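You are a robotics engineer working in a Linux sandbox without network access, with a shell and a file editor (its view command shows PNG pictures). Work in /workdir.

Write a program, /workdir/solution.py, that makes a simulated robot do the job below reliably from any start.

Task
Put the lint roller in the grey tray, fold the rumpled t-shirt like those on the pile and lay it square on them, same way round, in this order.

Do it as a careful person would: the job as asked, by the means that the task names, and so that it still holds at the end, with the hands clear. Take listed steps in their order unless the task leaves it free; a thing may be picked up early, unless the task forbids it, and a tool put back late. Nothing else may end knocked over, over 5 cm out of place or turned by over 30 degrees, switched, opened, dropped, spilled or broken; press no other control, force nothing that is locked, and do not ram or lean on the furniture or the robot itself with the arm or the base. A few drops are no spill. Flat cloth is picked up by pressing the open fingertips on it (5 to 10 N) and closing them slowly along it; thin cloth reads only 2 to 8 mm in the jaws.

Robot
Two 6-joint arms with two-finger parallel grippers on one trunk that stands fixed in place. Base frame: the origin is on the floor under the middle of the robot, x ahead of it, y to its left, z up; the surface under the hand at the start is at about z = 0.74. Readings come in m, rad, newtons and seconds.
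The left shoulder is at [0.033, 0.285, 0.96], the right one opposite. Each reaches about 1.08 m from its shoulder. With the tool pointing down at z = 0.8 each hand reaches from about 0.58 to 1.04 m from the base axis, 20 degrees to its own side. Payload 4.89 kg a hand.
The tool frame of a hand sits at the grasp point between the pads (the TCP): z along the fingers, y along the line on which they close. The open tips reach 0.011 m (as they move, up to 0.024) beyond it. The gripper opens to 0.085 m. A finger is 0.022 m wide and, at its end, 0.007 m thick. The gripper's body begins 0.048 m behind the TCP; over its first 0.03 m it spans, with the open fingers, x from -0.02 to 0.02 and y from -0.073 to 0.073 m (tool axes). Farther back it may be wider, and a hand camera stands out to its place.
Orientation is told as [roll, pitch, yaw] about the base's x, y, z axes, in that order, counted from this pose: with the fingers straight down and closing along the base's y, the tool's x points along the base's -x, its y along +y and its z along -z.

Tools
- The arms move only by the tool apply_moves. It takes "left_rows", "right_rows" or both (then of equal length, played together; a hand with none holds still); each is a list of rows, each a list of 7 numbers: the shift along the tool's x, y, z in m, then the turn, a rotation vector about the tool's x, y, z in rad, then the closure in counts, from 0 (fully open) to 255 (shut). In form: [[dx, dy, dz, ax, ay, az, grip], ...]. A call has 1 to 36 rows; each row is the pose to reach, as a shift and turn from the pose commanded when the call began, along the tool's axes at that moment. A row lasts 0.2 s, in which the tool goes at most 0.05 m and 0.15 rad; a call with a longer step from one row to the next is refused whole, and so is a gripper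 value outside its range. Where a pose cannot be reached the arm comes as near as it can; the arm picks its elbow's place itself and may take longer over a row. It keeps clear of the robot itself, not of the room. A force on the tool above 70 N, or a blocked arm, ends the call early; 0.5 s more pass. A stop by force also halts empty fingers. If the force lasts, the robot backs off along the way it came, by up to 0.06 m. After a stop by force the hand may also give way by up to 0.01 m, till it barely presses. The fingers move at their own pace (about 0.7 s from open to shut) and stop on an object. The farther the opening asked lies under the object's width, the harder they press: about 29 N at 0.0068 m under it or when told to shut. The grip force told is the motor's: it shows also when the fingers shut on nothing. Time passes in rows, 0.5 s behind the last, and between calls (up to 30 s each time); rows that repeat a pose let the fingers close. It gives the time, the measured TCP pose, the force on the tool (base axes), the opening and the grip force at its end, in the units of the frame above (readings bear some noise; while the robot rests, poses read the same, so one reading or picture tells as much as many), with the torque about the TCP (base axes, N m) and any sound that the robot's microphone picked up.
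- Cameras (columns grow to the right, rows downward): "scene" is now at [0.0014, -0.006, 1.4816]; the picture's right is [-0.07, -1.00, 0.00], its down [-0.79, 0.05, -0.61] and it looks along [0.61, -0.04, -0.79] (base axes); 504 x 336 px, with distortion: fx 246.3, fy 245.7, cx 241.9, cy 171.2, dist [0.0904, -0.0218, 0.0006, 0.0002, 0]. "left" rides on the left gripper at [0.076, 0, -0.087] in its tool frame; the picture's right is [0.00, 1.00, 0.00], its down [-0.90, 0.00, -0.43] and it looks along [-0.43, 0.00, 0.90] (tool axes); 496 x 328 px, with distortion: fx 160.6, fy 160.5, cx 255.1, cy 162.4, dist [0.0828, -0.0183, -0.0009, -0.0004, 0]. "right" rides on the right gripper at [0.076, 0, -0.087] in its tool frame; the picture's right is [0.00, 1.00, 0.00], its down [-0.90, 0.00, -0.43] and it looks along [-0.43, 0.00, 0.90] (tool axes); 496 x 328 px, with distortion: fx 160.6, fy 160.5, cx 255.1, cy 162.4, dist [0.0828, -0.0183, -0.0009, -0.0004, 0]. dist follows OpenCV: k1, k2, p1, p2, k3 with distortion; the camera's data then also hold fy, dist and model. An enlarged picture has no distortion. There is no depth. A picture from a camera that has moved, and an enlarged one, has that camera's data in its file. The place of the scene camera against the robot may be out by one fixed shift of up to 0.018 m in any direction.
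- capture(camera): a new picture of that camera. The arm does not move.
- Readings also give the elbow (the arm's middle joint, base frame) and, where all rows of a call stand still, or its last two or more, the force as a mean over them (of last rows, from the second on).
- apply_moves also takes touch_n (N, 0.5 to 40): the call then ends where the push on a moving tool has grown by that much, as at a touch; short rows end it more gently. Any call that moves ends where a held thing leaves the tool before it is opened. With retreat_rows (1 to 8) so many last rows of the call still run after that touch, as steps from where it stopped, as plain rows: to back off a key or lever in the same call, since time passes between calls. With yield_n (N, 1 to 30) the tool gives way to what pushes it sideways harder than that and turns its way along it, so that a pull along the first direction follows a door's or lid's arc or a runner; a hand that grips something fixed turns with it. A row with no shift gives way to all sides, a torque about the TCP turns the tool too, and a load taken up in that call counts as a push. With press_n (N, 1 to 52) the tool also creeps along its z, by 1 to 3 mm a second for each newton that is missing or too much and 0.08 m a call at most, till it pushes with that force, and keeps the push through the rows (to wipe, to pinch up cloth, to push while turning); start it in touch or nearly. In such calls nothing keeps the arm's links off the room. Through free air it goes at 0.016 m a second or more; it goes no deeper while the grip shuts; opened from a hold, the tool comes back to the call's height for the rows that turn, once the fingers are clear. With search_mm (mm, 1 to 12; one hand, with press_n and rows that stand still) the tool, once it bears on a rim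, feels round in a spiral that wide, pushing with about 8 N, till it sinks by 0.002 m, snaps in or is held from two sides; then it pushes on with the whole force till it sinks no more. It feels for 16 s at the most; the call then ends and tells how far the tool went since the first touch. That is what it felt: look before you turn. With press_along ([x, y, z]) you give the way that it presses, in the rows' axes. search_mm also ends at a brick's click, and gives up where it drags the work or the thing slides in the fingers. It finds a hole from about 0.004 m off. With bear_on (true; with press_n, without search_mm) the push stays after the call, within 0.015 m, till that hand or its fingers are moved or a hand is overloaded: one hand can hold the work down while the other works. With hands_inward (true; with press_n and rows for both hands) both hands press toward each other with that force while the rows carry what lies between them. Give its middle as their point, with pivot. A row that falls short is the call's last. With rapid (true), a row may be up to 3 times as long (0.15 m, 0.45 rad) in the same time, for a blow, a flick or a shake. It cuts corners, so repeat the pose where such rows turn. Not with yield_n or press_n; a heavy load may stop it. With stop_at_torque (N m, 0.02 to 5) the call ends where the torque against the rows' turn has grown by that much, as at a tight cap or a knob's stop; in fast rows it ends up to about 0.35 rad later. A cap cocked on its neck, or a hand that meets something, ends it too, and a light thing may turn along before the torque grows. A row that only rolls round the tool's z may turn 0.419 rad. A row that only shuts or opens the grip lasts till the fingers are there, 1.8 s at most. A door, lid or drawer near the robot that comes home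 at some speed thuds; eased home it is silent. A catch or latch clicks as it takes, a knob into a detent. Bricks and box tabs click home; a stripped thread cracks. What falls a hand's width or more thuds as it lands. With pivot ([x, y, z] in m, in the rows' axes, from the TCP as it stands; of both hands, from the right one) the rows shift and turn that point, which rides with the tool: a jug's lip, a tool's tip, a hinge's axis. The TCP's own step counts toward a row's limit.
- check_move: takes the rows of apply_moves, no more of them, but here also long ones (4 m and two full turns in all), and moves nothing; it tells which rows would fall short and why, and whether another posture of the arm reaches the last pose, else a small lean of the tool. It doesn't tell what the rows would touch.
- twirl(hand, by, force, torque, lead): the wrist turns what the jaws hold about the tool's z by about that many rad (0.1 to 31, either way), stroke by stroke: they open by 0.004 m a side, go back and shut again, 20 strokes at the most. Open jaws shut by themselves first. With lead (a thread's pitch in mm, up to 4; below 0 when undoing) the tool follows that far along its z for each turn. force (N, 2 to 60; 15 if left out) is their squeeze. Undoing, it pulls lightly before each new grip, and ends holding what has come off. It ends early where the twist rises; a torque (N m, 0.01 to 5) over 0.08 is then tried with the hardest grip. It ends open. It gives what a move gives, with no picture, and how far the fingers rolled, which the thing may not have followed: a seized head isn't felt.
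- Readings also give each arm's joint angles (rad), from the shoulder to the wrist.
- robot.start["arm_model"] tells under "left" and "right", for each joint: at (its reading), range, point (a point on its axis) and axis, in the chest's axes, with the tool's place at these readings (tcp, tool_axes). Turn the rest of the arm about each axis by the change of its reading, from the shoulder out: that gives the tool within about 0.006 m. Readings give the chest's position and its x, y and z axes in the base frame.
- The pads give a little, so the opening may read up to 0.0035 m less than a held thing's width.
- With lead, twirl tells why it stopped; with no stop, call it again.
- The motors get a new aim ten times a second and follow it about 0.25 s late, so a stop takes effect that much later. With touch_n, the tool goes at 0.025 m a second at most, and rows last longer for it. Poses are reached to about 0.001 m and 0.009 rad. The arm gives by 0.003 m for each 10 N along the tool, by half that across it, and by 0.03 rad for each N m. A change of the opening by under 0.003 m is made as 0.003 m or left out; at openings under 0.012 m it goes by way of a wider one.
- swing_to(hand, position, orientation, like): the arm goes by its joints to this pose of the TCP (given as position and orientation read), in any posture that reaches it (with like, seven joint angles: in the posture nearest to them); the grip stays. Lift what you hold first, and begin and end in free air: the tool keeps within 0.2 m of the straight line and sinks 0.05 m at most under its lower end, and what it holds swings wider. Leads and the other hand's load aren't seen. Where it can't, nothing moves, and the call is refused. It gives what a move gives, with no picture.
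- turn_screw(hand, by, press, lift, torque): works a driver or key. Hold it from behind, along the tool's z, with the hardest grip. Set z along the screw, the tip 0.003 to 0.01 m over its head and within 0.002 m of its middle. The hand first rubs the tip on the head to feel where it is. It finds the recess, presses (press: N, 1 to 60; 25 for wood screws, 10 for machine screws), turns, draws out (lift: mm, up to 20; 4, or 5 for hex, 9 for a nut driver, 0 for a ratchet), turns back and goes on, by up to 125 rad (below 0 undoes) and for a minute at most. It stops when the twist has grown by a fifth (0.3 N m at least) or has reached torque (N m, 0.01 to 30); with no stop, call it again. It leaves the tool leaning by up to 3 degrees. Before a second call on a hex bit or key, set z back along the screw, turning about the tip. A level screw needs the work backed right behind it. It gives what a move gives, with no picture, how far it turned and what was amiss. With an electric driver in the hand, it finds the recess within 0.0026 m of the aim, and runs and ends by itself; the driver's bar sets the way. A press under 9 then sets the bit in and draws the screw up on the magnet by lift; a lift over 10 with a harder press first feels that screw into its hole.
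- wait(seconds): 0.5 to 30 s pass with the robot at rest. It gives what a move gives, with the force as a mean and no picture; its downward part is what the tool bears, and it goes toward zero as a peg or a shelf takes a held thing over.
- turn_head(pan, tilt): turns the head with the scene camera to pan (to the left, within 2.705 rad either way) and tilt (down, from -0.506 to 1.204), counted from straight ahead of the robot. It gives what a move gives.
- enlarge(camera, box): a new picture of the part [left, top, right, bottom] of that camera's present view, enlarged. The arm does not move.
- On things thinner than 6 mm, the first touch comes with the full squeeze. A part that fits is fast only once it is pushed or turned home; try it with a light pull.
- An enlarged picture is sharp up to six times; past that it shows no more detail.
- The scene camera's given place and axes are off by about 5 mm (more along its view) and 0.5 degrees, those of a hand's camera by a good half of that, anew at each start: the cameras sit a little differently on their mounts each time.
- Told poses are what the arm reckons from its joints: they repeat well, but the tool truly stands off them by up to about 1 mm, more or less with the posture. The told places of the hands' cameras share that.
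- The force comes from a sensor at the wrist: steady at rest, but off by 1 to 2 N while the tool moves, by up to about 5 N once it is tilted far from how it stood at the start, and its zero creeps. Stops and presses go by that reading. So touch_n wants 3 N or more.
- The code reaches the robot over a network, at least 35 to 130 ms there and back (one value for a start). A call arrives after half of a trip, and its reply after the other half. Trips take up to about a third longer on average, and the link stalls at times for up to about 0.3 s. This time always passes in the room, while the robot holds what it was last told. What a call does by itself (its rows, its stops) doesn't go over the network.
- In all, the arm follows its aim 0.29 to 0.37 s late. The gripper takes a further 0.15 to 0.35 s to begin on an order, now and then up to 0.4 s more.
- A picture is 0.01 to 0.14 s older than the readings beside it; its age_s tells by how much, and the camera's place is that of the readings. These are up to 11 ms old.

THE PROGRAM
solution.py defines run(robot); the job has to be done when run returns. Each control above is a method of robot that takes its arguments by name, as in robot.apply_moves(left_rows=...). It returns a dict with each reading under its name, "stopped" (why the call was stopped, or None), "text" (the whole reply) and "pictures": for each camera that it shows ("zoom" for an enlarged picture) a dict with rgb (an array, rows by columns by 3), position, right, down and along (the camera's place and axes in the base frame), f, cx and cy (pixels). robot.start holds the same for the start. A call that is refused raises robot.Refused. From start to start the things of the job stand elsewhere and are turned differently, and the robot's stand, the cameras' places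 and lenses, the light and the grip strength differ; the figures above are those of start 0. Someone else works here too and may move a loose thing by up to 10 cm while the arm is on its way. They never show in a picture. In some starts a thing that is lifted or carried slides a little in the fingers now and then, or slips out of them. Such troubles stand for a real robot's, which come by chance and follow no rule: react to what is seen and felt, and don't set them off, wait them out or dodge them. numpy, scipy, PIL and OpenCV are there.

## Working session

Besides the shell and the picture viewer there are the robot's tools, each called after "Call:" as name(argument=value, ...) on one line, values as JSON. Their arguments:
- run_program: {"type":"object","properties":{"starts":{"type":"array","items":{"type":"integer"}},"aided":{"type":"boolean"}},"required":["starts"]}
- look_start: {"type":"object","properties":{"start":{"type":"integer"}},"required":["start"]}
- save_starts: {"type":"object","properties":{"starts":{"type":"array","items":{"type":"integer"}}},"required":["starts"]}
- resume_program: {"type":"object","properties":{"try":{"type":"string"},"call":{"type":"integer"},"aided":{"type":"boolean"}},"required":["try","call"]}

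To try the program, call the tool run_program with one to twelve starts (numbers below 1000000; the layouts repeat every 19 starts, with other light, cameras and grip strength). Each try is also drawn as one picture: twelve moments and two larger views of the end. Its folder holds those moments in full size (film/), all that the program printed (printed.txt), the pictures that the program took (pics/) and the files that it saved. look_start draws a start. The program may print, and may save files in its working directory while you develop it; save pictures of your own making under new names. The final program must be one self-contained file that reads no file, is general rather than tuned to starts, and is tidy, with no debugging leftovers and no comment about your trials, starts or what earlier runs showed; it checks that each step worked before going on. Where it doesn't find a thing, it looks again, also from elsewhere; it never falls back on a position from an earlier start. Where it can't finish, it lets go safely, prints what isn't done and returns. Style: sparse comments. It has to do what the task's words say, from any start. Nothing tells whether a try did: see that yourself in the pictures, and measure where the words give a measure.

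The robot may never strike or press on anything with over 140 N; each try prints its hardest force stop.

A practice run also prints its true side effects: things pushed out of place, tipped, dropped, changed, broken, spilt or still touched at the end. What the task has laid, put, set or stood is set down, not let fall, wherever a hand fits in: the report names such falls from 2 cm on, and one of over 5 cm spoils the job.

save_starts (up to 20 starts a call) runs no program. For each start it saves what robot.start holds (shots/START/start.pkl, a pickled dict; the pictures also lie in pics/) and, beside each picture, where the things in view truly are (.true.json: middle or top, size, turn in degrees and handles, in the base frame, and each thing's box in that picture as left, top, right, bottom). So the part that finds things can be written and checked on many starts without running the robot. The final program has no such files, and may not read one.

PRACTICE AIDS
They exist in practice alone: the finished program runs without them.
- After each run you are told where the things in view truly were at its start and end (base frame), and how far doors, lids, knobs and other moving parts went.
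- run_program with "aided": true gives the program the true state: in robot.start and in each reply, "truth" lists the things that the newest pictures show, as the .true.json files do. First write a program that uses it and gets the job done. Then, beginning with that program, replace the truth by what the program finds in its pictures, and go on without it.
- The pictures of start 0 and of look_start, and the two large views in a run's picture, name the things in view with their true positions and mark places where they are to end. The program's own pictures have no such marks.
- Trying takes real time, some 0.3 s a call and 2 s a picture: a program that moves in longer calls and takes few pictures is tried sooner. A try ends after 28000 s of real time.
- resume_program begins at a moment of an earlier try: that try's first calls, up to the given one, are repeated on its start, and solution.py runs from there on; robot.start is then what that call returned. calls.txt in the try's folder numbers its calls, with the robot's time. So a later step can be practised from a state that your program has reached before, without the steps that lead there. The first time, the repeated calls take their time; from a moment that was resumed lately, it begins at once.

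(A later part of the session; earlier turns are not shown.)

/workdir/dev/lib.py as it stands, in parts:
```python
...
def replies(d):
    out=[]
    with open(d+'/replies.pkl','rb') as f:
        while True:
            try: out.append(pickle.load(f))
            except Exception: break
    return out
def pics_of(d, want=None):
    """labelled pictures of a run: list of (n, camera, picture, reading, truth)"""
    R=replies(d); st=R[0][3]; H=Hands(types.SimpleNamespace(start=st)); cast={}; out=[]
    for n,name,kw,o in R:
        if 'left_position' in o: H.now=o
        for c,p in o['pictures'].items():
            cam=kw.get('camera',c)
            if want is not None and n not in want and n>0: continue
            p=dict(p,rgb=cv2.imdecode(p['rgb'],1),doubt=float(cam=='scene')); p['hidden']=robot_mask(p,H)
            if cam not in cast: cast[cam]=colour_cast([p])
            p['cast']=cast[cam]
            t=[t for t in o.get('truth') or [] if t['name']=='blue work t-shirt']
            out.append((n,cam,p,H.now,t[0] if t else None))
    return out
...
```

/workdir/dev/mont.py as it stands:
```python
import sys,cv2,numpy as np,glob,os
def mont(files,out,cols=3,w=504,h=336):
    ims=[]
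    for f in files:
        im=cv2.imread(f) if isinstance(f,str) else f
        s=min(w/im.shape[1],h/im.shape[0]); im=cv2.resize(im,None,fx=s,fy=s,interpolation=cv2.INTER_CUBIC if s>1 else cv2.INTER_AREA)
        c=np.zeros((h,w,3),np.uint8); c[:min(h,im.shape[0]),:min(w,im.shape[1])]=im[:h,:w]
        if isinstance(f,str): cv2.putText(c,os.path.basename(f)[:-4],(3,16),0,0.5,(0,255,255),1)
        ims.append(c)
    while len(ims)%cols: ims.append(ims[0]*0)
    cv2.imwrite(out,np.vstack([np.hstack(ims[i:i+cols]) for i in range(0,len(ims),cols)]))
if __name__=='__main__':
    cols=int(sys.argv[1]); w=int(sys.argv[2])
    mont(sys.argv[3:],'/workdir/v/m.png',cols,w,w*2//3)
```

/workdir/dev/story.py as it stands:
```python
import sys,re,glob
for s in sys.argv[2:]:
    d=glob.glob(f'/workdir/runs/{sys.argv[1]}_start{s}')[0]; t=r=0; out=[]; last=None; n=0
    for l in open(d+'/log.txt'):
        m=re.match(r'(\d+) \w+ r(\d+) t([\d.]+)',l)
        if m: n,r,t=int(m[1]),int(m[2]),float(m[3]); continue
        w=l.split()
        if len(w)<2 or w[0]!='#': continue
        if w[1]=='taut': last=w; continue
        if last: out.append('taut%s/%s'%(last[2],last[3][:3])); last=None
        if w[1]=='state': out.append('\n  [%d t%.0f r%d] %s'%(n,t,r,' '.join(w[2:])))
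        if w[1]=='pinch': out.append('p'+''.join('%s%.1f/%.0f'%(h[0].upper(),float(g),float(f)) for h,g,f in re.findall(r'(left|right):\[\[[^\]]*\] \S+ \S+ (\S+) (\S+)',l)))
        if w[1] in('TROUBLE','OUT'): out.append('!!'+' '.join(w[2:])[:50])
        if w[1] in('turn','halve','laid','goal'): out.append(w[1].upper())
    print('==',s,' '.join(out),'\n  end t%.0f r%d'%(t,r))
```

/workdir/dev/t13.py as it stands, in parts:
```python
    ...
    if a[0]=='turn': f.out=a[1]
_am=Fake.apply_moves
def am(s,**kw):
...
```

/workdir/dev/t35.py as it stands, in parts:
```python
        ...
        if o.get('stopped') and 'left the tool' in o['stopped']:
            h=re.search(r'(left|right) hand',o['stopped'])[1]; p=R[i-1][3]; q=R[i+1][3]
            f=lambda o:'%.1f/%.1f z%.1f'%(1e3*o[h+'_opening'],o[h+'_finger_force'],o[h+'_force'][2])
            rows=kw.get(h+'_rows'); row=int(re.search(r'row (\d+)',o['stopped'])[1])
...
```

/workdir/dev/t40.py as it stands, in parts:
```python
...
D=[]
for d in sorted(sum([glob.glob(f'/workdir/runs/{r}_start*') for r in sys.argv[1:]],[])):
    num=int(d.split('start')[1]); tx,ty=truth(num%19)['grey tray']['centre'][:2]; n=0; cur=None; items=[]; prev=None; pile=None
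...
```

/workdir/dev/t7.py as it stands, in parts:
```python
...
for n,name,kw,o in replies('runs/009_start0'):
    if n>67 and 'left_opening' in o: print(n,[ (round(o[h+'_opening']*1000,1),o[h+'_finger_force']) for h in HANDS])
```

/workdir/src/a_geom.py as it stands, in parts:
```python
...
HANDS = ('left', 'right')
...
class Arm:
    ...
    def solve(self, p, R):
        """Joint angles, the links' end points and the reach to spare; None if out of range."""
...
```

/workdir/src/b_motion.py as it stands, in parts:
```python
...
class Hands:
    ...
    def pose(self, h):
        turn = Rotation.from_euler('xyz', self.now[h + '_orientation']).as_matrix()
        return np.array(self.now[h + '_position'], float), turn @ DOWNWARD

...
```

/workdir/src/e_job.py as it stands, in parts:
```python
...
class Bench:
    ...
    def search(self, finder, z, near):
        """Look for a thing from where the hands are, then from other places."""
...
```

View /workdir/v/m.png

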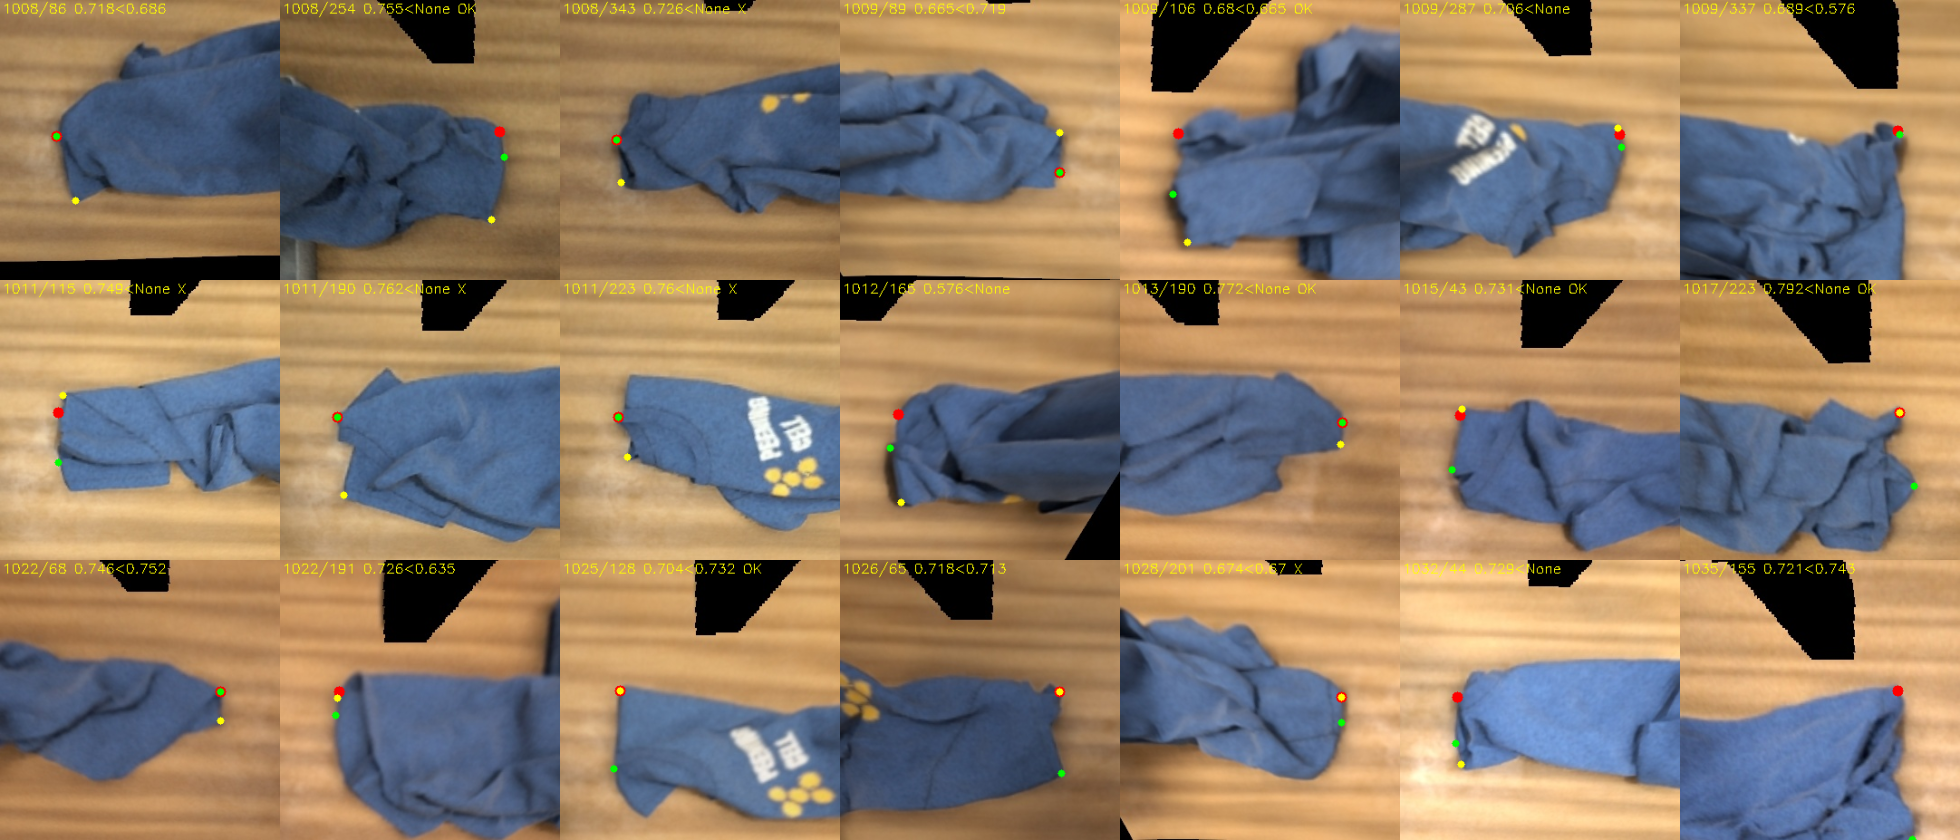

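```bash
cd /workdir; cat dev/mkset.py | head -30; cat dev/t32.py; cat dev/t26.py; python3 dev/story.py 023 1009 1016 | cut -c1-190
```

```text
"""dataset of all looks: mkset.py out runs..."""
exec(open('/workdir/dev/lib.py').read())
import re,zlib
out=[]
for d in sys.argv[2:]:
    num=int(d.split('start')[1]); tx,ty=truth(num%19)['grey tray']['centre'][:2]
    n=0; S=[]; last='start'; tray=pile=None; pins=[]
    for l in open(d+'/log.txt'):
        m=re.match(r'(\d+) \w+ r',l)
        if m: n=int(m[1])
        w=[float(x) for x in re.findall(r'-?\d+\.?\d*',l)[:8]]
        if l.startswith('# pile ['): pile=Box(w[:2],w[2],w[3],np.radians(w[4]))
        if l.startswith('# tray [['): tray=Box(w[:2],w[2],w[3],np.radians(w[4]))
        if l.startswith('# turn'): last='turn%s'%w[0]
        if l.startswith('# halve '): last='halve'
        if l.startswith('# hang'): last='shake'
        if l.startswith('# TROUBLE'): last+='!'
        if l.startswith('# OUT'): last+='?'
        if l.startswith('# state'):
            if last!='start' and not last.endswith('??') : S.append((n,pile,tray,last,l.strip()))
    P=pics_of(d,{n+k for n,*_ in S for k in (1,2)})
    for n,pile,tray,last,l in S:
        ps=[p for p in P if p[0] in (n+1,n+2)]
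        if len(ps)<2: continue
        job=Job.__new__(Job); job.z=.74; job.table=(tx-.215,tx+.535,ty-1.05,ty+.25); job.grid=Grid((tx-.365,ty-1.08),(tx+.535,ty+.28),.003); job.pile=pile; job.tray=tray
        pics=[p[2] for p in ps]; top=Map(job.grid,pics,.746)
        parts=job.grid.blobs(agreed_cloth(job.grid,pics,top.z,job.free_part()),.004)
        if not parts: continue
        sure=ndimage.binary_fill_holes(parts[0]); g=job.grid; sharp=g.blobs(top.cloth(job.free_part())&g.morph(sure,cv2.MORPH_DILATE,.025),.004)[0]
        out.append(dict(table=job.table,pile=vars(pile),tray=vars(tray),sure=sure,name='%d/%d'%(num,n+2),last=last,line=l,low=job.grid.low,shape=job.grid.shape,rgb=top.rgb,tint=np.float16(top.tint),seen=top.seen,mask=ndimage.binary_fill_holes(sharp),truth=ps[1][4],near=tx-.215))
exec(open('/workdir/dev/t26.py').read().split("if __name__=='__main__':")[0])
import re; ims=[]
for e in D:
    if not re.match(sys.argv[1],e['name']+' '+e['last']+' '+e['line']) : continue
    S=mk(e); F=S.collar(); m=S.miss
    t='%.1f'%(1e3*m)
    if F: t+=' c%.2f'%S.cover(F,e['near'])
    else: F=S.fit(top_part(-0.14,0.14),np.arange(-np.pi,np.pi,0.08))[0]; t+=' X'
    im=pic(e,S,F,t,1,160); ims.append(im)
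k=int(sys.argv[2]) if len(sys.argv)>2 else 0
print(len(ims)); mont(ims[30*k:30*k+30],'v/m.png',6,320,272)
exec(open('/workdir/dev/lib.py').read())
D=pickle.load(open(os.environ.get('SET','dev/set4.pkl'),'rb'))
exec(open('/workdir/dev/t21.py').read().split("D=pickle.load(open('dev/tops.pkl','rb'))")[1].split("if __name__")[0])
def crop(e,im,r=150):
    c=np.argwhere(e['mask'][::-1,::-1]); y,x=(c.min(0)+c.max(0))//2
    return cv2.copyMakeBorder(im,300,300,300,300,0)[300+y-int(r*.85):300+y+int(r*.85),300+x-r:300+x+r].copy()
def pic(e,S,F,text,k=1,r=150,pts=()):
    g=S.grid; im=show(e['rgb']); px=lambda q: (np.array(g.shape[::-1])-1-g.pixels(q))
    c=np.argwhere(e['mask'][::-1,::-1]); y,x=(c.min(0)+c.max(0))//2; im=cv2.resize(crop(e,im,r),None,fx=k,fy=k,interpolation=cv2.INTER_CUBIC)
    P=lambda q: tuple(np.int32((px(q)-(x-r,y-int(r*.85))+.5)*k))
    if k>1:
        for q in S.outline: cv2.circle(im,P(q),0,(255,255,255),-1)
    if F:
        for u in np.linspace(-.36,.36,49): cv2.circle(im,P(F.place(top_edge(u),u)),1,(0,0,255),-1)
        cv2.polylines(im,[np.array([P(F.place(v,u)) for v,u in ((-.28,.245),(-.66,.245),(-.66,-.245),(-.28,-.245))])],False,(0,0,255))
    for q in pts: cv2.circle(im,P(q),3,(0,255,255),-1)
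    if e['truth']:
        for q in [e['truth']['neck']]+e['truth']['own_corners']: cv2.circle(im,P(np.array(q[:2])),4,(0,255,0),1)
    cv2.putText(im,e['name']+' '+e['last'],(2,14),0,.5,(0,255,255),1); cv2.putText(im,text,(2,32),0,.5,(255,255,255),1); return im
if __name__=='__main__':
    ims=[]
    for e in D:
        if e['name'] in sys.argv[1:]:
            S=mk(e); F,m=S.fit(top_part(-0.14,0.14),np.arange(-np.pi,np.pi,0.08)); ims.append(pic(e,S,F,'%.1f'%(1e3*m),2))
    mont(ims,'v/m.png',3,600,510)
== 1009 
  [38 t63 r107] None [13.53 False] False 0 pL6.8/8 pR5.2/7 taut0.717/1.9 pL6.0/10 taut0.719/2.0 pR6.0/19 taut0.665/1.9 pL5.2/8 taut0.680/1.9 
  [122 t225 r2721] [[0.467 0.452] 142.7 0.722] [3.547 False] False 0 TURN pL6.4/17R5.6/8 taut0.569/2.9 
  [137 t253 r3122] [[0.676 0.603] 100.8 0.847] [2.559 True] False 1 TURN pL4.4/6R3.6/7 taut0.614/2.9 
  [157 t290 r3556] [[0.707 0.608] 96.31 0.919] [1.441 False] False 2 TURN pL4.8/4R4.4/5 taut0.568/2.7 
  [177 t333 r4148] [[0.683 0.594] 102.6 0.887] [4.422 True] True 3 HALVE pL3.6/26R5.6/6 
  [197 t360 r4475] [[0.732 0.377] 81.09 0.468] [2.398 True] False 3 TURN !!turn_over the near side of the shirt is hidden pL7.6/17 pR4.8/4 taut0.604/2.1 pL5.6/8 taut0.803/1.8 
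  [251 t464 r5716] [[0.599 0.028] -125.5 0.631] [2.296 False] False 0 TURN pR3.6/19L6.0/10 taut0.573/2.3 
  [270 t496 r6108] [[0.754 -0.035] -86.71 0.728] [1.611 True] True 1 TURN pR5.2/4L5.6/8 taut0.543/1.6 !!stopped in row 1 (right hand): the held thing left pR6.0/8 taut0.706/2.1 !!stopped in 
  [310 t577 r7042] None [5.797 False] False 0 pR10.0/16 pL5.6/8 taut0.576/2.1 pR5.6/6 taut0.689/2.2 pL5.2/8 taut0.723/1.8 
  [375 t706 r8172] None [4.892 False] False 0 
  end t744 r8243
== 1016 
  [38 t60 r109] None [9.817 False] False 0 pL7.3/19 pR3.9/5 taut0.696/1.8 pL5.2/26 taut0.801/2.1 
  [98 t158 r1739] [[0.597 0.094] -126.5 0.525] [1.012 False] False 0 TURN pR4.7/6L6.0/10 taut0.515/2.5 
  [122 t195 r2249] [[0.705 0.010] -84.7 0.716] [1.513 True] True 1 TURN !!turn_over the near side of the shirt is hidden pL6.0/11 pR5.7/9 taut0.720/1.8 
  [156 t256 r2990] None [5.591 False] False 0 pL6.5/6 pR4.4/4 taut0.790/2.0 
  [201 t333 r3889] [[0.557 0.086] -128.9 0.566] [1.255 False] False 0 TURN pR5.7/10L5.7/9 taut0.516/2.2 
  [226 t366 r4343] [[0.741 -0.001] -74.87 0.728] [5.550 True] True 1 TURN pR4.7/6L4.4/5 !!stopped in row 10 (left hand): the held thing left pL4.7/8 taut0.732/1.8 
  [261 t427 r5161] [[0.756 0.020] -110.5 0.316] [1.312 False] False 0 pL6.5/10 pR5.2/10 taut0.762/1.9 
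  [295 t487 r5806] None [5.051 False] False 0 pL6.0/9 pR5.2/8 taut0.763/2.0 
  [329 t548 r6481] [[0.711 0.017] -109.9 0.484] [3.786 False] False 0 TURN pR4.4/6L5.2/10 taut0.585/2.6 
  [349 t582 r6816] [[0.706 -0.019] -83.94 0.963] [5.369 True] True 1 TURN pR5.2/10L6.8/0 taut0.623/2.5 
  [369 t615 r7105] [[0.825 0.003] -83.19 0.906] [2.692 False] False 2 
  end t655 r7169
```

```bash
cd /workdir; python3 dev/mkset.py dev/set5.pkl runs/024_start* 2>&1 | tail -2; python3 - <<'E'
import pickle
a=pickle.load(open('/workdir/dev/set4.pkl','rb')); b=pickle.load(open('/workdir/dev/set5.pkl','rb'))
far=[e for e in a+b if int(e['name'].split('/')[0])%19 in (2,9)]
pickle.dump(far,open('/workdir/dev/setfar.pkl','wb')); print(len(far))
E
SET=dev/setfar.pkl python3 dev/t32.py '.*' | tail -1
```

```text
runs/024_start1032 55
runs/024_start1035 59
26
26
```

View /workdir/v/m.png

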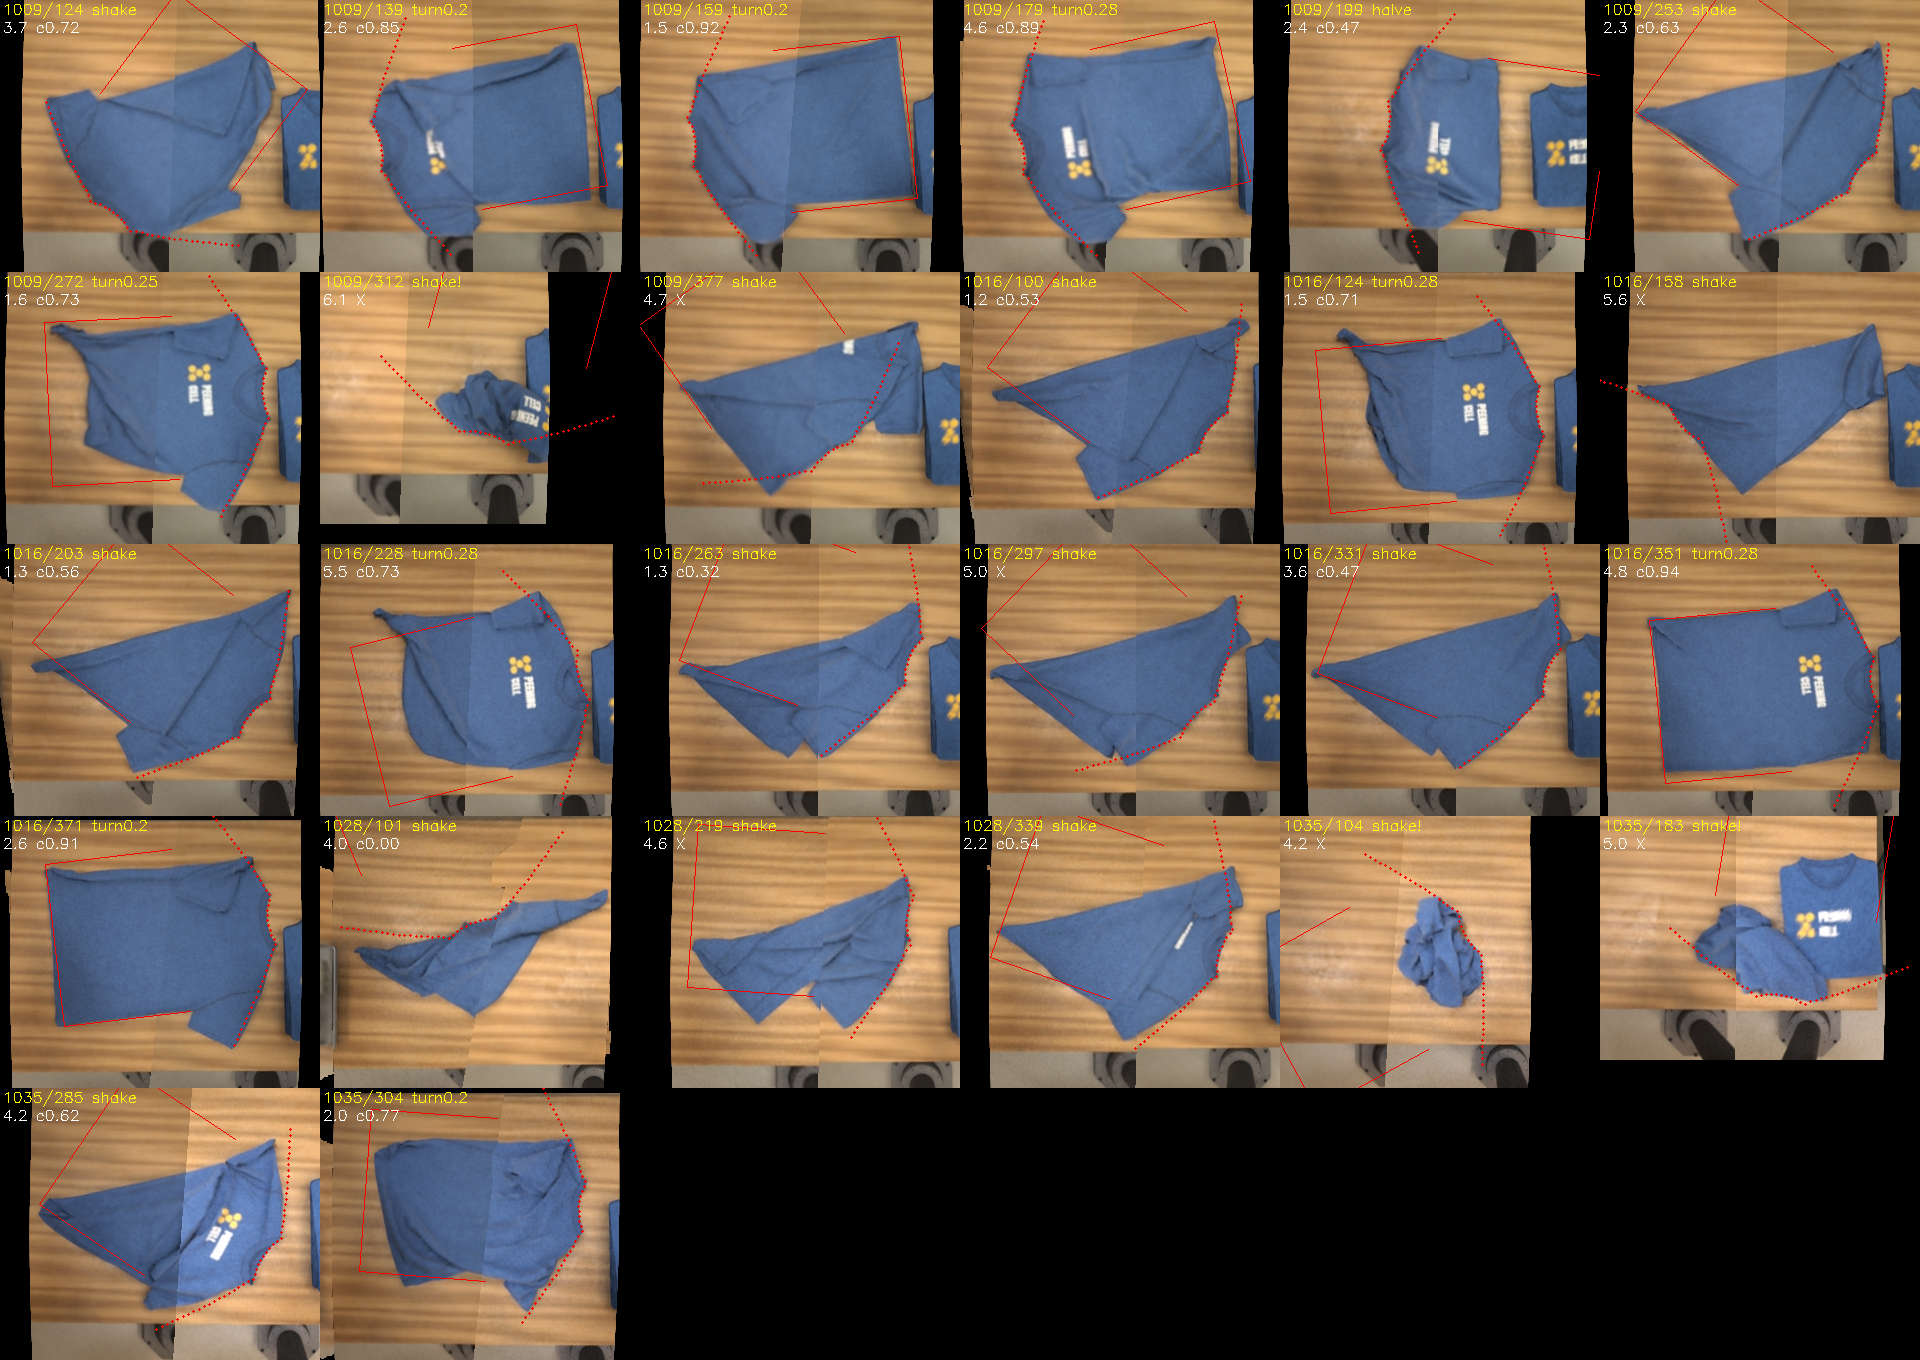

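```bash
cd /workdir; awk '/^19[6-9] |^20[0-9] /{p=1} /^21[0-9] /{p=0} p' runs/024_start1026/log.txt | cut -c1-210 | grep -v '^# check' | tail -16; echo; awk '/^30[4-9] |^31[0-5] /{p=1} /^31[6-9] /{p=0} p' runs/024_start1027/log.txt | cut -c1-210| tail -15; echo;  awk '/^15[5-9] |^16[0-5] /{p=1} /^16[6-9] /{p=0} p' runs/024_start1022/log.txt | cut -c1-210| tail -13
```

```text
196 apply2 r4714 t367.7 R[0.618 -0.757 0.754] F[0.0 0.4 -0.4] o84.7 
197 apply20 r4723 t372.5 R[0.620 -0.425 0.754] F[-0.2 -2.0 0.7] o85.3 
198 apply4 r4725 t374.2 R[0.618 -0.466 0.903] F[0.5 0.6 -0.9] o84.7 
199 apply6 r4727 t376.2 R[0.623 -0.275 1.159] F[0.0 0.1 -1.2] o84.7 
# pile [0.613 -0.270] 0.349 0.270 -0.233 0.779 [-0.018 0.031] 72.92 None
202 apply6 r4731 t378.6 L[0.734 0.243 0.844] F[-0.5 -0.3 0.1] o54.7 R[0.738 -0.010 0.844] F[0.0 0.1 -0.3] o55.8 
203 apply5 r4745 t380.4 L[0.735 0.243 0.764] F[-0.8 -0.4 5.5] o55.1 R[0.738 -0.010 0.764] F[-1.4 -0.6 5.5] o56.1 
204 apply6 r4813 t383.6 L[0.734 0.243 0.770] F[-0.7 -1.0 1.0] o6.1 R[0.738 -0.010 0.770] F[0.0 0.8 1.7] o8.5 
# pinch {left:[[0.734 0.243] 5.400 0.530 6.100 28.2 0.900], right:[[0.737 -0.010] 5.800 0.670 8.500 7.700 2.000]}
205 apply1 r4836 t384.6 L[0.735 0.243 0.781] F[0.2 -1.1 -0.2] o6.1 R[0.738 -0.010 0.781] F[0.2 0.5 -0.4] o8.2 
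206 apply3 r4867 t386.0 L[0.734 0.243 0.822] F[-0.1 -0.9 -1.0] o6.1 R[0.737 -0.010 0.822] F[0.2 0.0 -1.6] o8.2 
# hold {left:[6.100 28.2], right:[8.200 6.200]}
208 apply28 r4983 t392.5 L[0.453 -0.195 1.308] F[0.8 0.4 -0.5] o8.2 R[0.718 -0.202 1.308] F[0.5 -0.1 -1.8] o7.5 stopped in row 28 (left hand): the held thing left the tool; the commanded pose is now the measure
# TROUBLE stopped in row 28 (left hand): the held thing left the tool; the commanded pose is now the measured one
209 apply1 r5000 t393.5 L[0.453 -0.195 1.337] F[0.6 -0.5 -0.6] o49.6 R[0.718 -0.203 1.338] F[0.2 0.7 -1.4] o7.5 

   !! hardest press of base, trunk or arm so far: 31 N
310 apply6 r6428 t595.0 L[0.903 0.192 0.770] F[0.5 0.2 2.7] o7.3 R[0.898 -0.055 0.770] F[1.6 0.5 1.9] o7.3 
   !! hardest press of base, trunk or arm so far: 31 N
# pinch {left:[[0.903 0.193] 6.500 0.145 7.300 6.700 3.000], right:[[0.900 -0.054] 5.500 -0.975 7.300 9.400 2.600]}
311 apply1 r6439 t596.1 L[0.903 0.192 0.780] F[0.7 -1.0 0.1] o6.7 R[0.898 -0.055 0.781] F[1.1 0.0 0.1] o7.3 
   !! hardest press of base, trunk or arm so far: 31 N
312 apply3 r6452 t597.4 L[0.903 0.192 0.820] F[0.5 -0.6 -0.1] o6.7 R[0.898 -0.055 0.820] F[1.0 1.0 -0.1] o7.3 
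   !! hardest press of base, trunk or arm so far: 31 N
# hold {left:[6.700 6.000], right:[7.300 10.2]}
# check 0.023 every row is in reach
314 apply28 r6506 t601.6 L[0.708 -0.030 1.307] F[1.2 -0.4 -0.5] o6.7 R[0.903 -0.199 1.304] F[1.9 -0.9 -0.4] o7.3 stopped in row 18 (left hand): the held thing left the tool; the commanded pose is now the measur
   !! hardest press of base, trunk or arm so far: 31 N
# TROUBLE stopped in row 18 (left hand): the held thing left the tool; the commanded pose is now the measured one
315 apply5 r6524 t603.3 L[0.708 -0.030 1.337] F[1.2 0.0 -1.3] o50.1 R[0.903 -0.200 1.333] F[1.3 -0.8 -1.0] o6.7 
   !! hardest press of base, trunk or arm so far: 31 N

157 apply1 r3796 t284.5 L[0.998 0.158 0.764] F[-2.2 1.4 7.6] o56.2 R[0.600 0.160 0.763] F[-2.1 -1.1 6.7] o55.1 
# check 0.014 every row is in reach
159 apply7 r3898 t289.9 L[0.997 0.158 0.770] F[-1.7 1.3 1.0] o5.0 R[0.600 0.161 0.769] F[-0.1 0.7 1.4] o3.6 
# pinch {left:[[1.000 0.159] 7.000 -0.910 5.000 5.500 0.400], right:[[0.600 0.161] 7.000 -1.855 3.600 33.8 1.700]}
# check 0.013 every row is in reach
161 apply1 r3919 t291.1 L[0.997 0.158 0.781] F[-1.9 1.0 0.3] o4.7 R[0.600 0.161 0.781] F[-1.1 0.6 -0.4] o3.2 
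# check 0.013 every row is in reach
163 apply3 r3947 t292.6 L[0.996 0.158 0.822] F[-1.5 1.2 0.3] o4.7 R[0.601 0.161 0.821] F[-0.3 0.5 -0.3] o3.2 
# hold {left:[4.700 5.500], right:[3.200 33.7]}
# check 0.009 every row is in reach
165 apply19 r4035 t297.2 L[0.947 0.505 1.136] F[-2.1 1.1 0.4] o4.7 R[0.532 0.486 1.123] F[0.1 0.6 0.0] o3.2 stopped in row 19 (right hand): the held thing left the tool; the commanded pose is now the measured
# TROUBLE stopped in row 19 (right hand): the held thing left the tool; the commanded pose is now the measured one
# check 0.012 every row is in reach
```

```bash
cd /workdir; for d in runs/02[234]_start*; do n=$(grep -n -m1 'hardest press' $d/log.txt | cut -d: -f1); if [ -n "$n" ]; then echo "== $d $(grep 'hardest press' $d/log.txt | tail -1)"; sed -n "$((n-3)),$((n))p" $d/log.txt | cut -c1-200; fi; done; cat > dev/t44.py <<'E'
exec(open('/workdir/dev/lib.py').read())
import re
for d in sorted(sum([glob.glob(f'/workdir/runs/{r}_start*') for r in sys.argv[1:]],[])):
    R=[r for r in replies(d) if 'left_opening' in r[3] and r[1]=='apply_moves']
    for k,(n,name,kw,o) in enumerate(R):
        if o.get('stopped') and 'left the tool' in o['stopped']:
            h=re.search(r'(left|right) hand',o['stopped'])[1]
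            f=lambda o:'%.1f/%.0f'%(1e3*o[h+'_opening'],o[h+'_finger_force'])
            print(d[-13:],n,h,f(R[k-1][3]),'->',f(o),'->',f(R[k+1][3]),'asked %.1f'%(85*(1-kw[h+'_rows'][0][6]/255)) if h+'_rows' in kw else '', 'z%.2f'%o[h+'_position'][2], 'F',np.round(o[h+'_force'],1),o.get('sound',''))
E
python3 dev/t44.py 023 024
```

```text
== runs/024_start1027    !! hardest press of base, trunk or arm so far: 31 N
# hold {left:[3.900 6.400], right:[2.500 40.9]}
260 apply9 r5933 t507.9 L[1.048 0.106 0.877] F[0.8 -0.6 -0.4] o29.7 R[1.022 -0.442 0.883] F[0.6 -0.3 0.4] o30.5 
   !! the left forearm leant on something, up to 38 N
   !! hardest press of base, trunk or arm so far: 31 N
023_start1008 62 right 4.0/1 -> 3.6/0 -> 50.5/0 asked 4.5 z1.28 F [ 0.5 -0.1  0.4] 
023_start1008 179 left 3.3/37 -> 2.6/0 -> 49.5/0 asked 3.4 z1.43 F [0.  0.4 0.6] 
023_start1009 282 right 4.8/4 -> 0.0/21 -> 50.4/0 asked 0.1 z1.38 F [ 0.  -1.2 -1. ] 
023_start1009 306 right 4.0/3 -> 3.6/0 -> 50.0/0 asked 3.4 z1.26 F [-0.5 -1.2  0.2] 
023_start1011 266 left 3.7/32 -> 2.8/0 -> 49.9/0 asked 3.4 z1.17 F [-0.4  0.2  0.6] 
023_start1012 160 left 3.9/4 -> 0.0/31 -> 49.5/0 asked 0.1 z1.46 F [-0.2  0.6 -0.8] 
023_start1012 264 right 3.1/38 -> 3.1/0 -> 49.9/0 asked 3.4 z1.16 F [-0.8  0.1 -0.1] 
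023_start1012 349 right 3.1/38 -> 2.3/0 -> 49.9/0 asked 3.4 z1.16 F [-0.1 -0.2  0.1] 
023_start1013 151 left 3.1/41 -> 3.1/0 -> 49.9/0 asked 3.4 z1.23 F [ 0.2 -0.8 -0.1] 
023_start1016 235 left 3.9/5 -> 2.9/0 -> 49.9/0 asked 3.4 z1.38 F [ 0.2 -1.1  0.3] 
023_start1017 42 right 5.1/9 -> 4.5/0 -> 50.4/0 asked 4.5 z1.58 F [3.4 0.3 0.2] 
023_start1017 91 left 3.3/43 -> 2.7/0 -> 49.5/0 asked 3.4 z1.21 F [-0.1  0.   0.3] 
023_start1017 218 right 3.3/43 -> 4.5/0 -> 50.1/0 asked 3.4 z1.46 F [ 0.1  0.2 -0.2] 
023_start1018 19 right 51.3/41 -> 2.3/2 -> 66.4/0 asked 0.0 z0.89 F [ 0.1 -0.1 -0.4] 
023_start1019 59 right 4.8/4 -> 0.0/0 -> 50.0/0 asked 4.5 z1.28 F [-0.3  0.1  0. ] 
023_start1019 144 right 3.2/34 -> 3.2/0 -> 50.4/0 asked 3.4 z1.16 F [-0.1 -0.4  0.5] 
024_start1020 88 right 3.1/40 -> 2.9/0 -> 49.9/0 asked 3.4 z1.21 F [-0.6  0.2 -0.3] 
024_start1021 54 right 5.0/6 -> 4.0/0 -> 50.0/0 asked 3.8 z1.28 F [-0.2  0.   0.7] 
024_start1022 165 right 3.2/34 -> 3.2/0 -> 50.4/0 asked 3.4 z1.12 F [0.1 0.6 0. ] 
024_start1022 239 right 4.0/5 -> 11.2/1 -> 50.0/0 asked 3.4 z1.28 F [0.1 0.4 0.7] 
024_start1025 199 right 3.0/21 -> 4.2/5 -> 4.2/5 asked 3.4 z0.78 F [ 0.  -0.5 -0.9] 
024_start1026 208 left 6.1/28 -> 8.2/0 -> 49.6/0 asked 7.0 z1.31 F [ 0.8  0.4 -0.5] 
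024_start1026 251 left 5.4/9 -> 4.1/0 -> 49.6/0 asked 3.8 z1.28 F [ 0.3 -1.4  0. ] 
024_start1027 64 left 3.9/14 -> 3.9/0 -> 49.6/0 asked 3.4 z1.24 F [-0.1 -1.  -0.3] 
024_start1027 118 left 3.1/41 -> 3.1/0 -> 50.4/0 asked 3.4 z1.27 F [ 0.4 -1.1 -0.5] 
024_start1027 161 left 3.6/39 -> 11.2/1 -> 50.1/0 asked 3.4 z1.28 F [-0.1 -1.3 -0.4] 
024_start1027 314 left 6.7/6 -> 6.7/0 -> 50.1/0 asked 7.0 z1.31 F [ 1.2 -0.4 -0.5] 
024_start1032 73 right 3.2/28 -> 2.9/0 -> 50.6/0 asked 3.4 z0.96 F [ 0.4 -0.1 -0.1] 
024_start1032 108 right 3.2/26 -> 2.9/0 -> 49.6/0 asked 3.4 z1.25 F [-0.5  0.   0.3] 
024_start1035 83 right 13.1/0 -> 2.9/0 -> 49.7/0 asked 3.4 z1.28 F [ 0.1  0.5 -0.2] 
024_start1035 96 right 3.6/40 -> 2.9/0 -> 50.4/0 asked 3.4 z1.28 F [-0.2  0.3 -0.1] 
024_start1035 175 right 3.6/40 -> 3.2/0 -> 50.0/0 asked 3.4 z1.36 F [0.4 0.5 0.5] 
```

```bash
cd /workdir; cat > /tmp/a.py <<'E'
exec(open('/workdir/dev/lib.py').read())
R=replies('runs/024_start1027'); H=Hands(types.SimpleNamespace(start=R[0][3]))
for n,name,kw,o in R:
    if n in(259,260):
        print(n,name,[l for l in o['text'].split('\n') if 'lean' in l or 'press' in l], o['left_elbow'],o['right_elbow'],o['left_joint angles'],o['left_orientation'])
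        H.now=o
        for h in HANDS: print(np.round(H.arm[h].solve(*H.pose(h))[1],2).tolist())
E
python3 /tmp/a.py; grep -B12 -m1 "leant" runs/024_start1027/log.txt | cut -c1-160; grep -l "leant" runs/*/log.txt; for f in runs/*/log.txt; do n=$(grep -n -m1 '^# laid' $f | cut -d: -f1); [ -n "$n" ] && tail -n +$n $f | grep -q '^# pinch' && echo redo $f; done
```

```text
259 apply_moves [] [0.4671, 0.3451, 1.056] [0.4581, -0.482, 1.0971] [0.166, 1.344, 0.0, 0.529, 2.384, 1.499, -1.45] [0.504, -0.123, -1.665]
[[0.04, 0.29, 0.96], [0.45, 0.22, 1.06], [0.47, 0.35, 1.06], [0.84, 0.29, 0.94], [0.82, 0.16, 0.94], [0.9, 0.14, 0.99], [1.0, 0.11, 0.8]]
[[0.08, -0.29, 0.96], [0.48, -0.36, 1.1], [0.46, -0.49, 1.1], [0.83, -0.55, 1.01], [0.86, -0.42, 1.01], [0.95, -0.44, 1.02], [0.99, -0.44, 0.81]]
260 apply_moves ['the left forearm leant on something, up to 38 N', 'hardest press of base, trunk or arm so far: 31 N'] [0.4627, 0.35, 1.077] [0.4462, -0.4809, 1.1271] [0.154, 1.292, 0.0, 0.492, 2.499, 1.468, -1.442] [0.705, -0.162, -1.695]
[[0.04, 0.29, 0.96], [0.44, 0.22, 1.08], [0.46, 0.36, 1.08], [0.84, 0.3, 0.99], [0.82, 0.17, 0.99], [0.9, 0.15, 1.06], [1.03, 0.11, 0.9]]
[[0.08, -0.29, 0.96], [0.47, -0.36, 1.13], [0.44, -0.49, 1.13], [0.83, -0.56, 1.08], [0.85, -0.42, 1.08], [0.95, -0.44, 1.11], [1.01, -0.44, 0.91]]
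# taut 0.521 0.013 6.500 40.3
254 apply1 r5827 t494.8 L[0.648 0.133 1.456] F[0.6 -1.7 -1.4] o4.5 R[0.616 -0.417 1.458] F[0.7 1.0 -0.3] o2.5 
# taut 0.547 1.120 6.500 40.8
255 apply1 r5834 t495.7 L[0.649 0.141 1.456] F[0.4 -2.9 -1.3] o4.5 R[0.615 -0.424 1.458] F[1.2 1.0 0.4] o2.5 
# taut 0.562 1.741 6.900 40.9
256 apply1 r5840 t496.6 L[0.649 0.145 1.456] F[0.0 -2.7 -1.0] o4.5 R[0.615 -0.429 1.459] F[1.0 1.6 0.1] o2.5 
# taut 0.571 1.947 5.800 41
257 apply1 r5846 t497.5 L[0.649 0.149 1.456] F[0.3 -2.9 -1.6] o4.5 R[0.614 -0.432 1.458] F[0.3 2.4 -0.1] o2.5 
# taut 0.579 2.414 6.400 40.7
259 apply31 r5914 t504.5 L[1.015 0.107 0.778] F[1.1 -0.5 0.0] o3.9 R[0.991 -0.440 0.783] F[1.2 0.2 -0.2] o2.5 
# hold {left:[3.900 6.400], right:[2.500 40.9]}
260 apply9 r5933 t507.9 L[1.048 0.106 0.877] F[0.8 -0.6 -0.4] o29.7 R[1.022 -0.442 0.883] F[0.6 -0.3 0.4] o30.5 
   !! the left forearm leant on something, up to 38 N
runs/020_start191/log.txt
runs/022_start571/log.txt
runs/024_start1027/log.txt
redo runs/009_start0/log.txt
```

```bash
cd /workdir; sed -n 1,148p src/a_geom.py | sed -n '60,148p'
```

```text
def rotvec(matrix):
    return Rotation.from_matrix(matrix).as_rotvec()


def tool(yaw=0.0, lean=0.0):
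    """Fingers down, turned by yaw, then leaning toward that heading about the closing line."""
    return rotation([0, 0, yaw]) @ rotation([0, -lean, 0]) @ DOWNWARD


def tip_length(opening):
    """How far the fingertips reach beyond the TCP."""
    return 0.024 - 0.057 * (1 - np.sqrt(1 - ((opening / 2 - 0.006) / 0.057) ** 2))


def fingertip_depth(R, opening):
    """How far below the TCP the fingertips' lowest edge lies."""
    return -tip_length(opening) * R[2, 2] + 0.011 * abs(R[2, 0]) + (opening / 2 + 0.007) * abs(R[2, 1])


class Arm:
    """Closed-form kinematics of one arm, elbow up."""

    def __init__(self, hand, start):
        model = start['arm_model'][hand]
        point = np.array(model['point']) + start['chest position']
        self.side = SIDE[hand]
        self.base = point[0]
        self.limits = np.array(model['range'])[[0, 1, 3, 4, 5, 6]]
        axis = np.array(model['axis'])

        def length(i, j):
            return norm(np.cross(point[j] - point[i], axis[i]))
        self.upper, self.fore = length(1, 3), length(3, 4)
        self.offset = abs((point[5] - point[0]) @ axis[1])
        tcp = np.array(model['tcp']) + start['chest position']
        self.hand = abs((tcp - point[5]) @ axis[6])
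        self.wrist = abs((point[6] - point[5]) @ axis[5])

    def solve(self, p, R):
        """Joint angles, the links' end points and the reach to spare; None if out of range."""
        z = R[:, 2]
        centre = p - self.hand * z - self.base
        out = centre[0] ** 2 + centre[1] ** 2 - self.offset ** 2
        if out < 0.005:
            return None
        out = np.sqrt(out)
        pan = heading(centre) + self.side * np.arctan2(self.offset, out)
        e, n = at(along(pan), 0), at(across(along(pan)), 0)
        sideways = self.side * (z @ n)
        if abs(sideways) > 0.93:
            return None
        phi = np.arctan2(-z[2], z @ e)
        w = np.sin(phi) * e + np.cos(phi) * UP
        a, b = out - self.wrist * np.sin(phi), centre[2] - self.wrist * np.cos(phi)
        spare = self.upper + self.fore - np.hypot(a, b)
        bend = (a * a + b * b - self.upper ** 2 - self.fore ** 2) / (2 * self.upper * self.fore)
        if abs(bend) > 0.998:
            return None
        elbow = np.arccos(bend)
        lift = np.arctan2(a, b) - np.arctan2(self.fore * np.sin(elbow), self.upper + self.fore * bend)
        x = R[:, 0]
        roll = np.arctan2(self.side * (x @ np.cross(z, w)), -x @ w)
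        q = np.array([-self.side * pan, lift, elbow, lift + elbow + np.pi / 2 - phi,
                      np.pi / 2 + np.arcsin(sideways), roll])
        if np.any(q < self.limits[:, 0] + 0.05) or np.any(q > self.limits[:, 1] - 0.05):
            return None
        joint = self.upper * (np.sin(lift) * e + np.cos(lift) * UP)
        inward = -self.side * self.offset * n
        chain = [inward, joint + inward, joint, a * e + b * UP, a * e + b * UP + inward, centre]
        return q, np.array(chain + [p - 0.03 * z - self.base]) + self.base, spare

    def reaches(self, p, R, spare=0.012):
        found = self.solve(p, R)
        return found is not None and found[2] >= spare

    def within_roll(self, xy, yaw):
        """That yaw of the tool, cut to what the wrist can roll at this place."""
        pan = heading(xy - self.base[:2]) + self.side * self.offset / max(norm(xy - self.base[:2]), 0.3)
        return pan + float(np.clip(yaw - pan, -2.8, 2.8))

    def lean_to_reach(self, p, R, most=2.2):
        """R, leaning outward just as far as the reach needs."""
        axis = at(across(unit((p - self.base)[:2])), 0)
        for spare in (0.025, 0.008):
            for lean in np.arange(0, most + 0.01, 0.04):
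                leaning = rotation(-lean * axis) @ R
                if self.reaches(p, leaning, spare):
                    return leaning
        return None
```

```bash
cd /workdir; for r in 020_start191 022_start571; do grep -B1 "leant" runs/$r/log.txt | grep -v '^--' | cut -c1-150 | head -8; done; ls runs/024_start1027/film; cp runs/024_start1027/film/$(ls runs/024_start1027/film | sed -n 10p) v/a.png
```

```text
160 apply9 r5033 t294.0 L[1.046 0.103 0.878] F[-0.7 0.5 0.5] o29.9 R[1.030 -0.449 0.881] F[0.7 0.1 -1.7] o29.9 
   !! the left forearm leant on something, up to 30 N
129 apply5 r2700 t224.2 L[1.082 0.261 0.766] F[0.2 0.1 1.3] o49.6 R[0.662 -0.111 0.763] F[-0.6 -0.9 4.3] o50.6 
   !! the left forearm leant on something, up to 12 N
130 apply1 r2714 t225.1 L[1.083 0.262 0.766] F[-0.1 -0.1 1.2] o49.6 R[0.662 -0.111 0.763] F[-0.5 -1.1 5.7] o50.6 
   !! the left forearm leant on something, up to 21 N
131 apply1 r2728 t225.9 L[1.083 0.262 0.766] F[0.0 0.0 1.3] o49.6 R[0.662 -0.111 0.763] F[-1.3 -0.9 7.8] o50.9 
   !! the left forearm leant on something, up to 25 N
132 apply6 r2979 t239.1 L[1.082 0.261 0.765] F[0.3 0.1 1.9] o3.2 R[0.659 -0.110 0.769] F[0.6 -0.3 -0.6] o4.8 
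   !! the left forearm leant on something, up to 30 N
00_0s.png
01_36s.png
02_63s.png
03_100s.png
04_128s.png
05_189s.png
06_228s.png
07_316s.png
08_387s.png
09_498s.png
10_571s.png
11_666s.png
```

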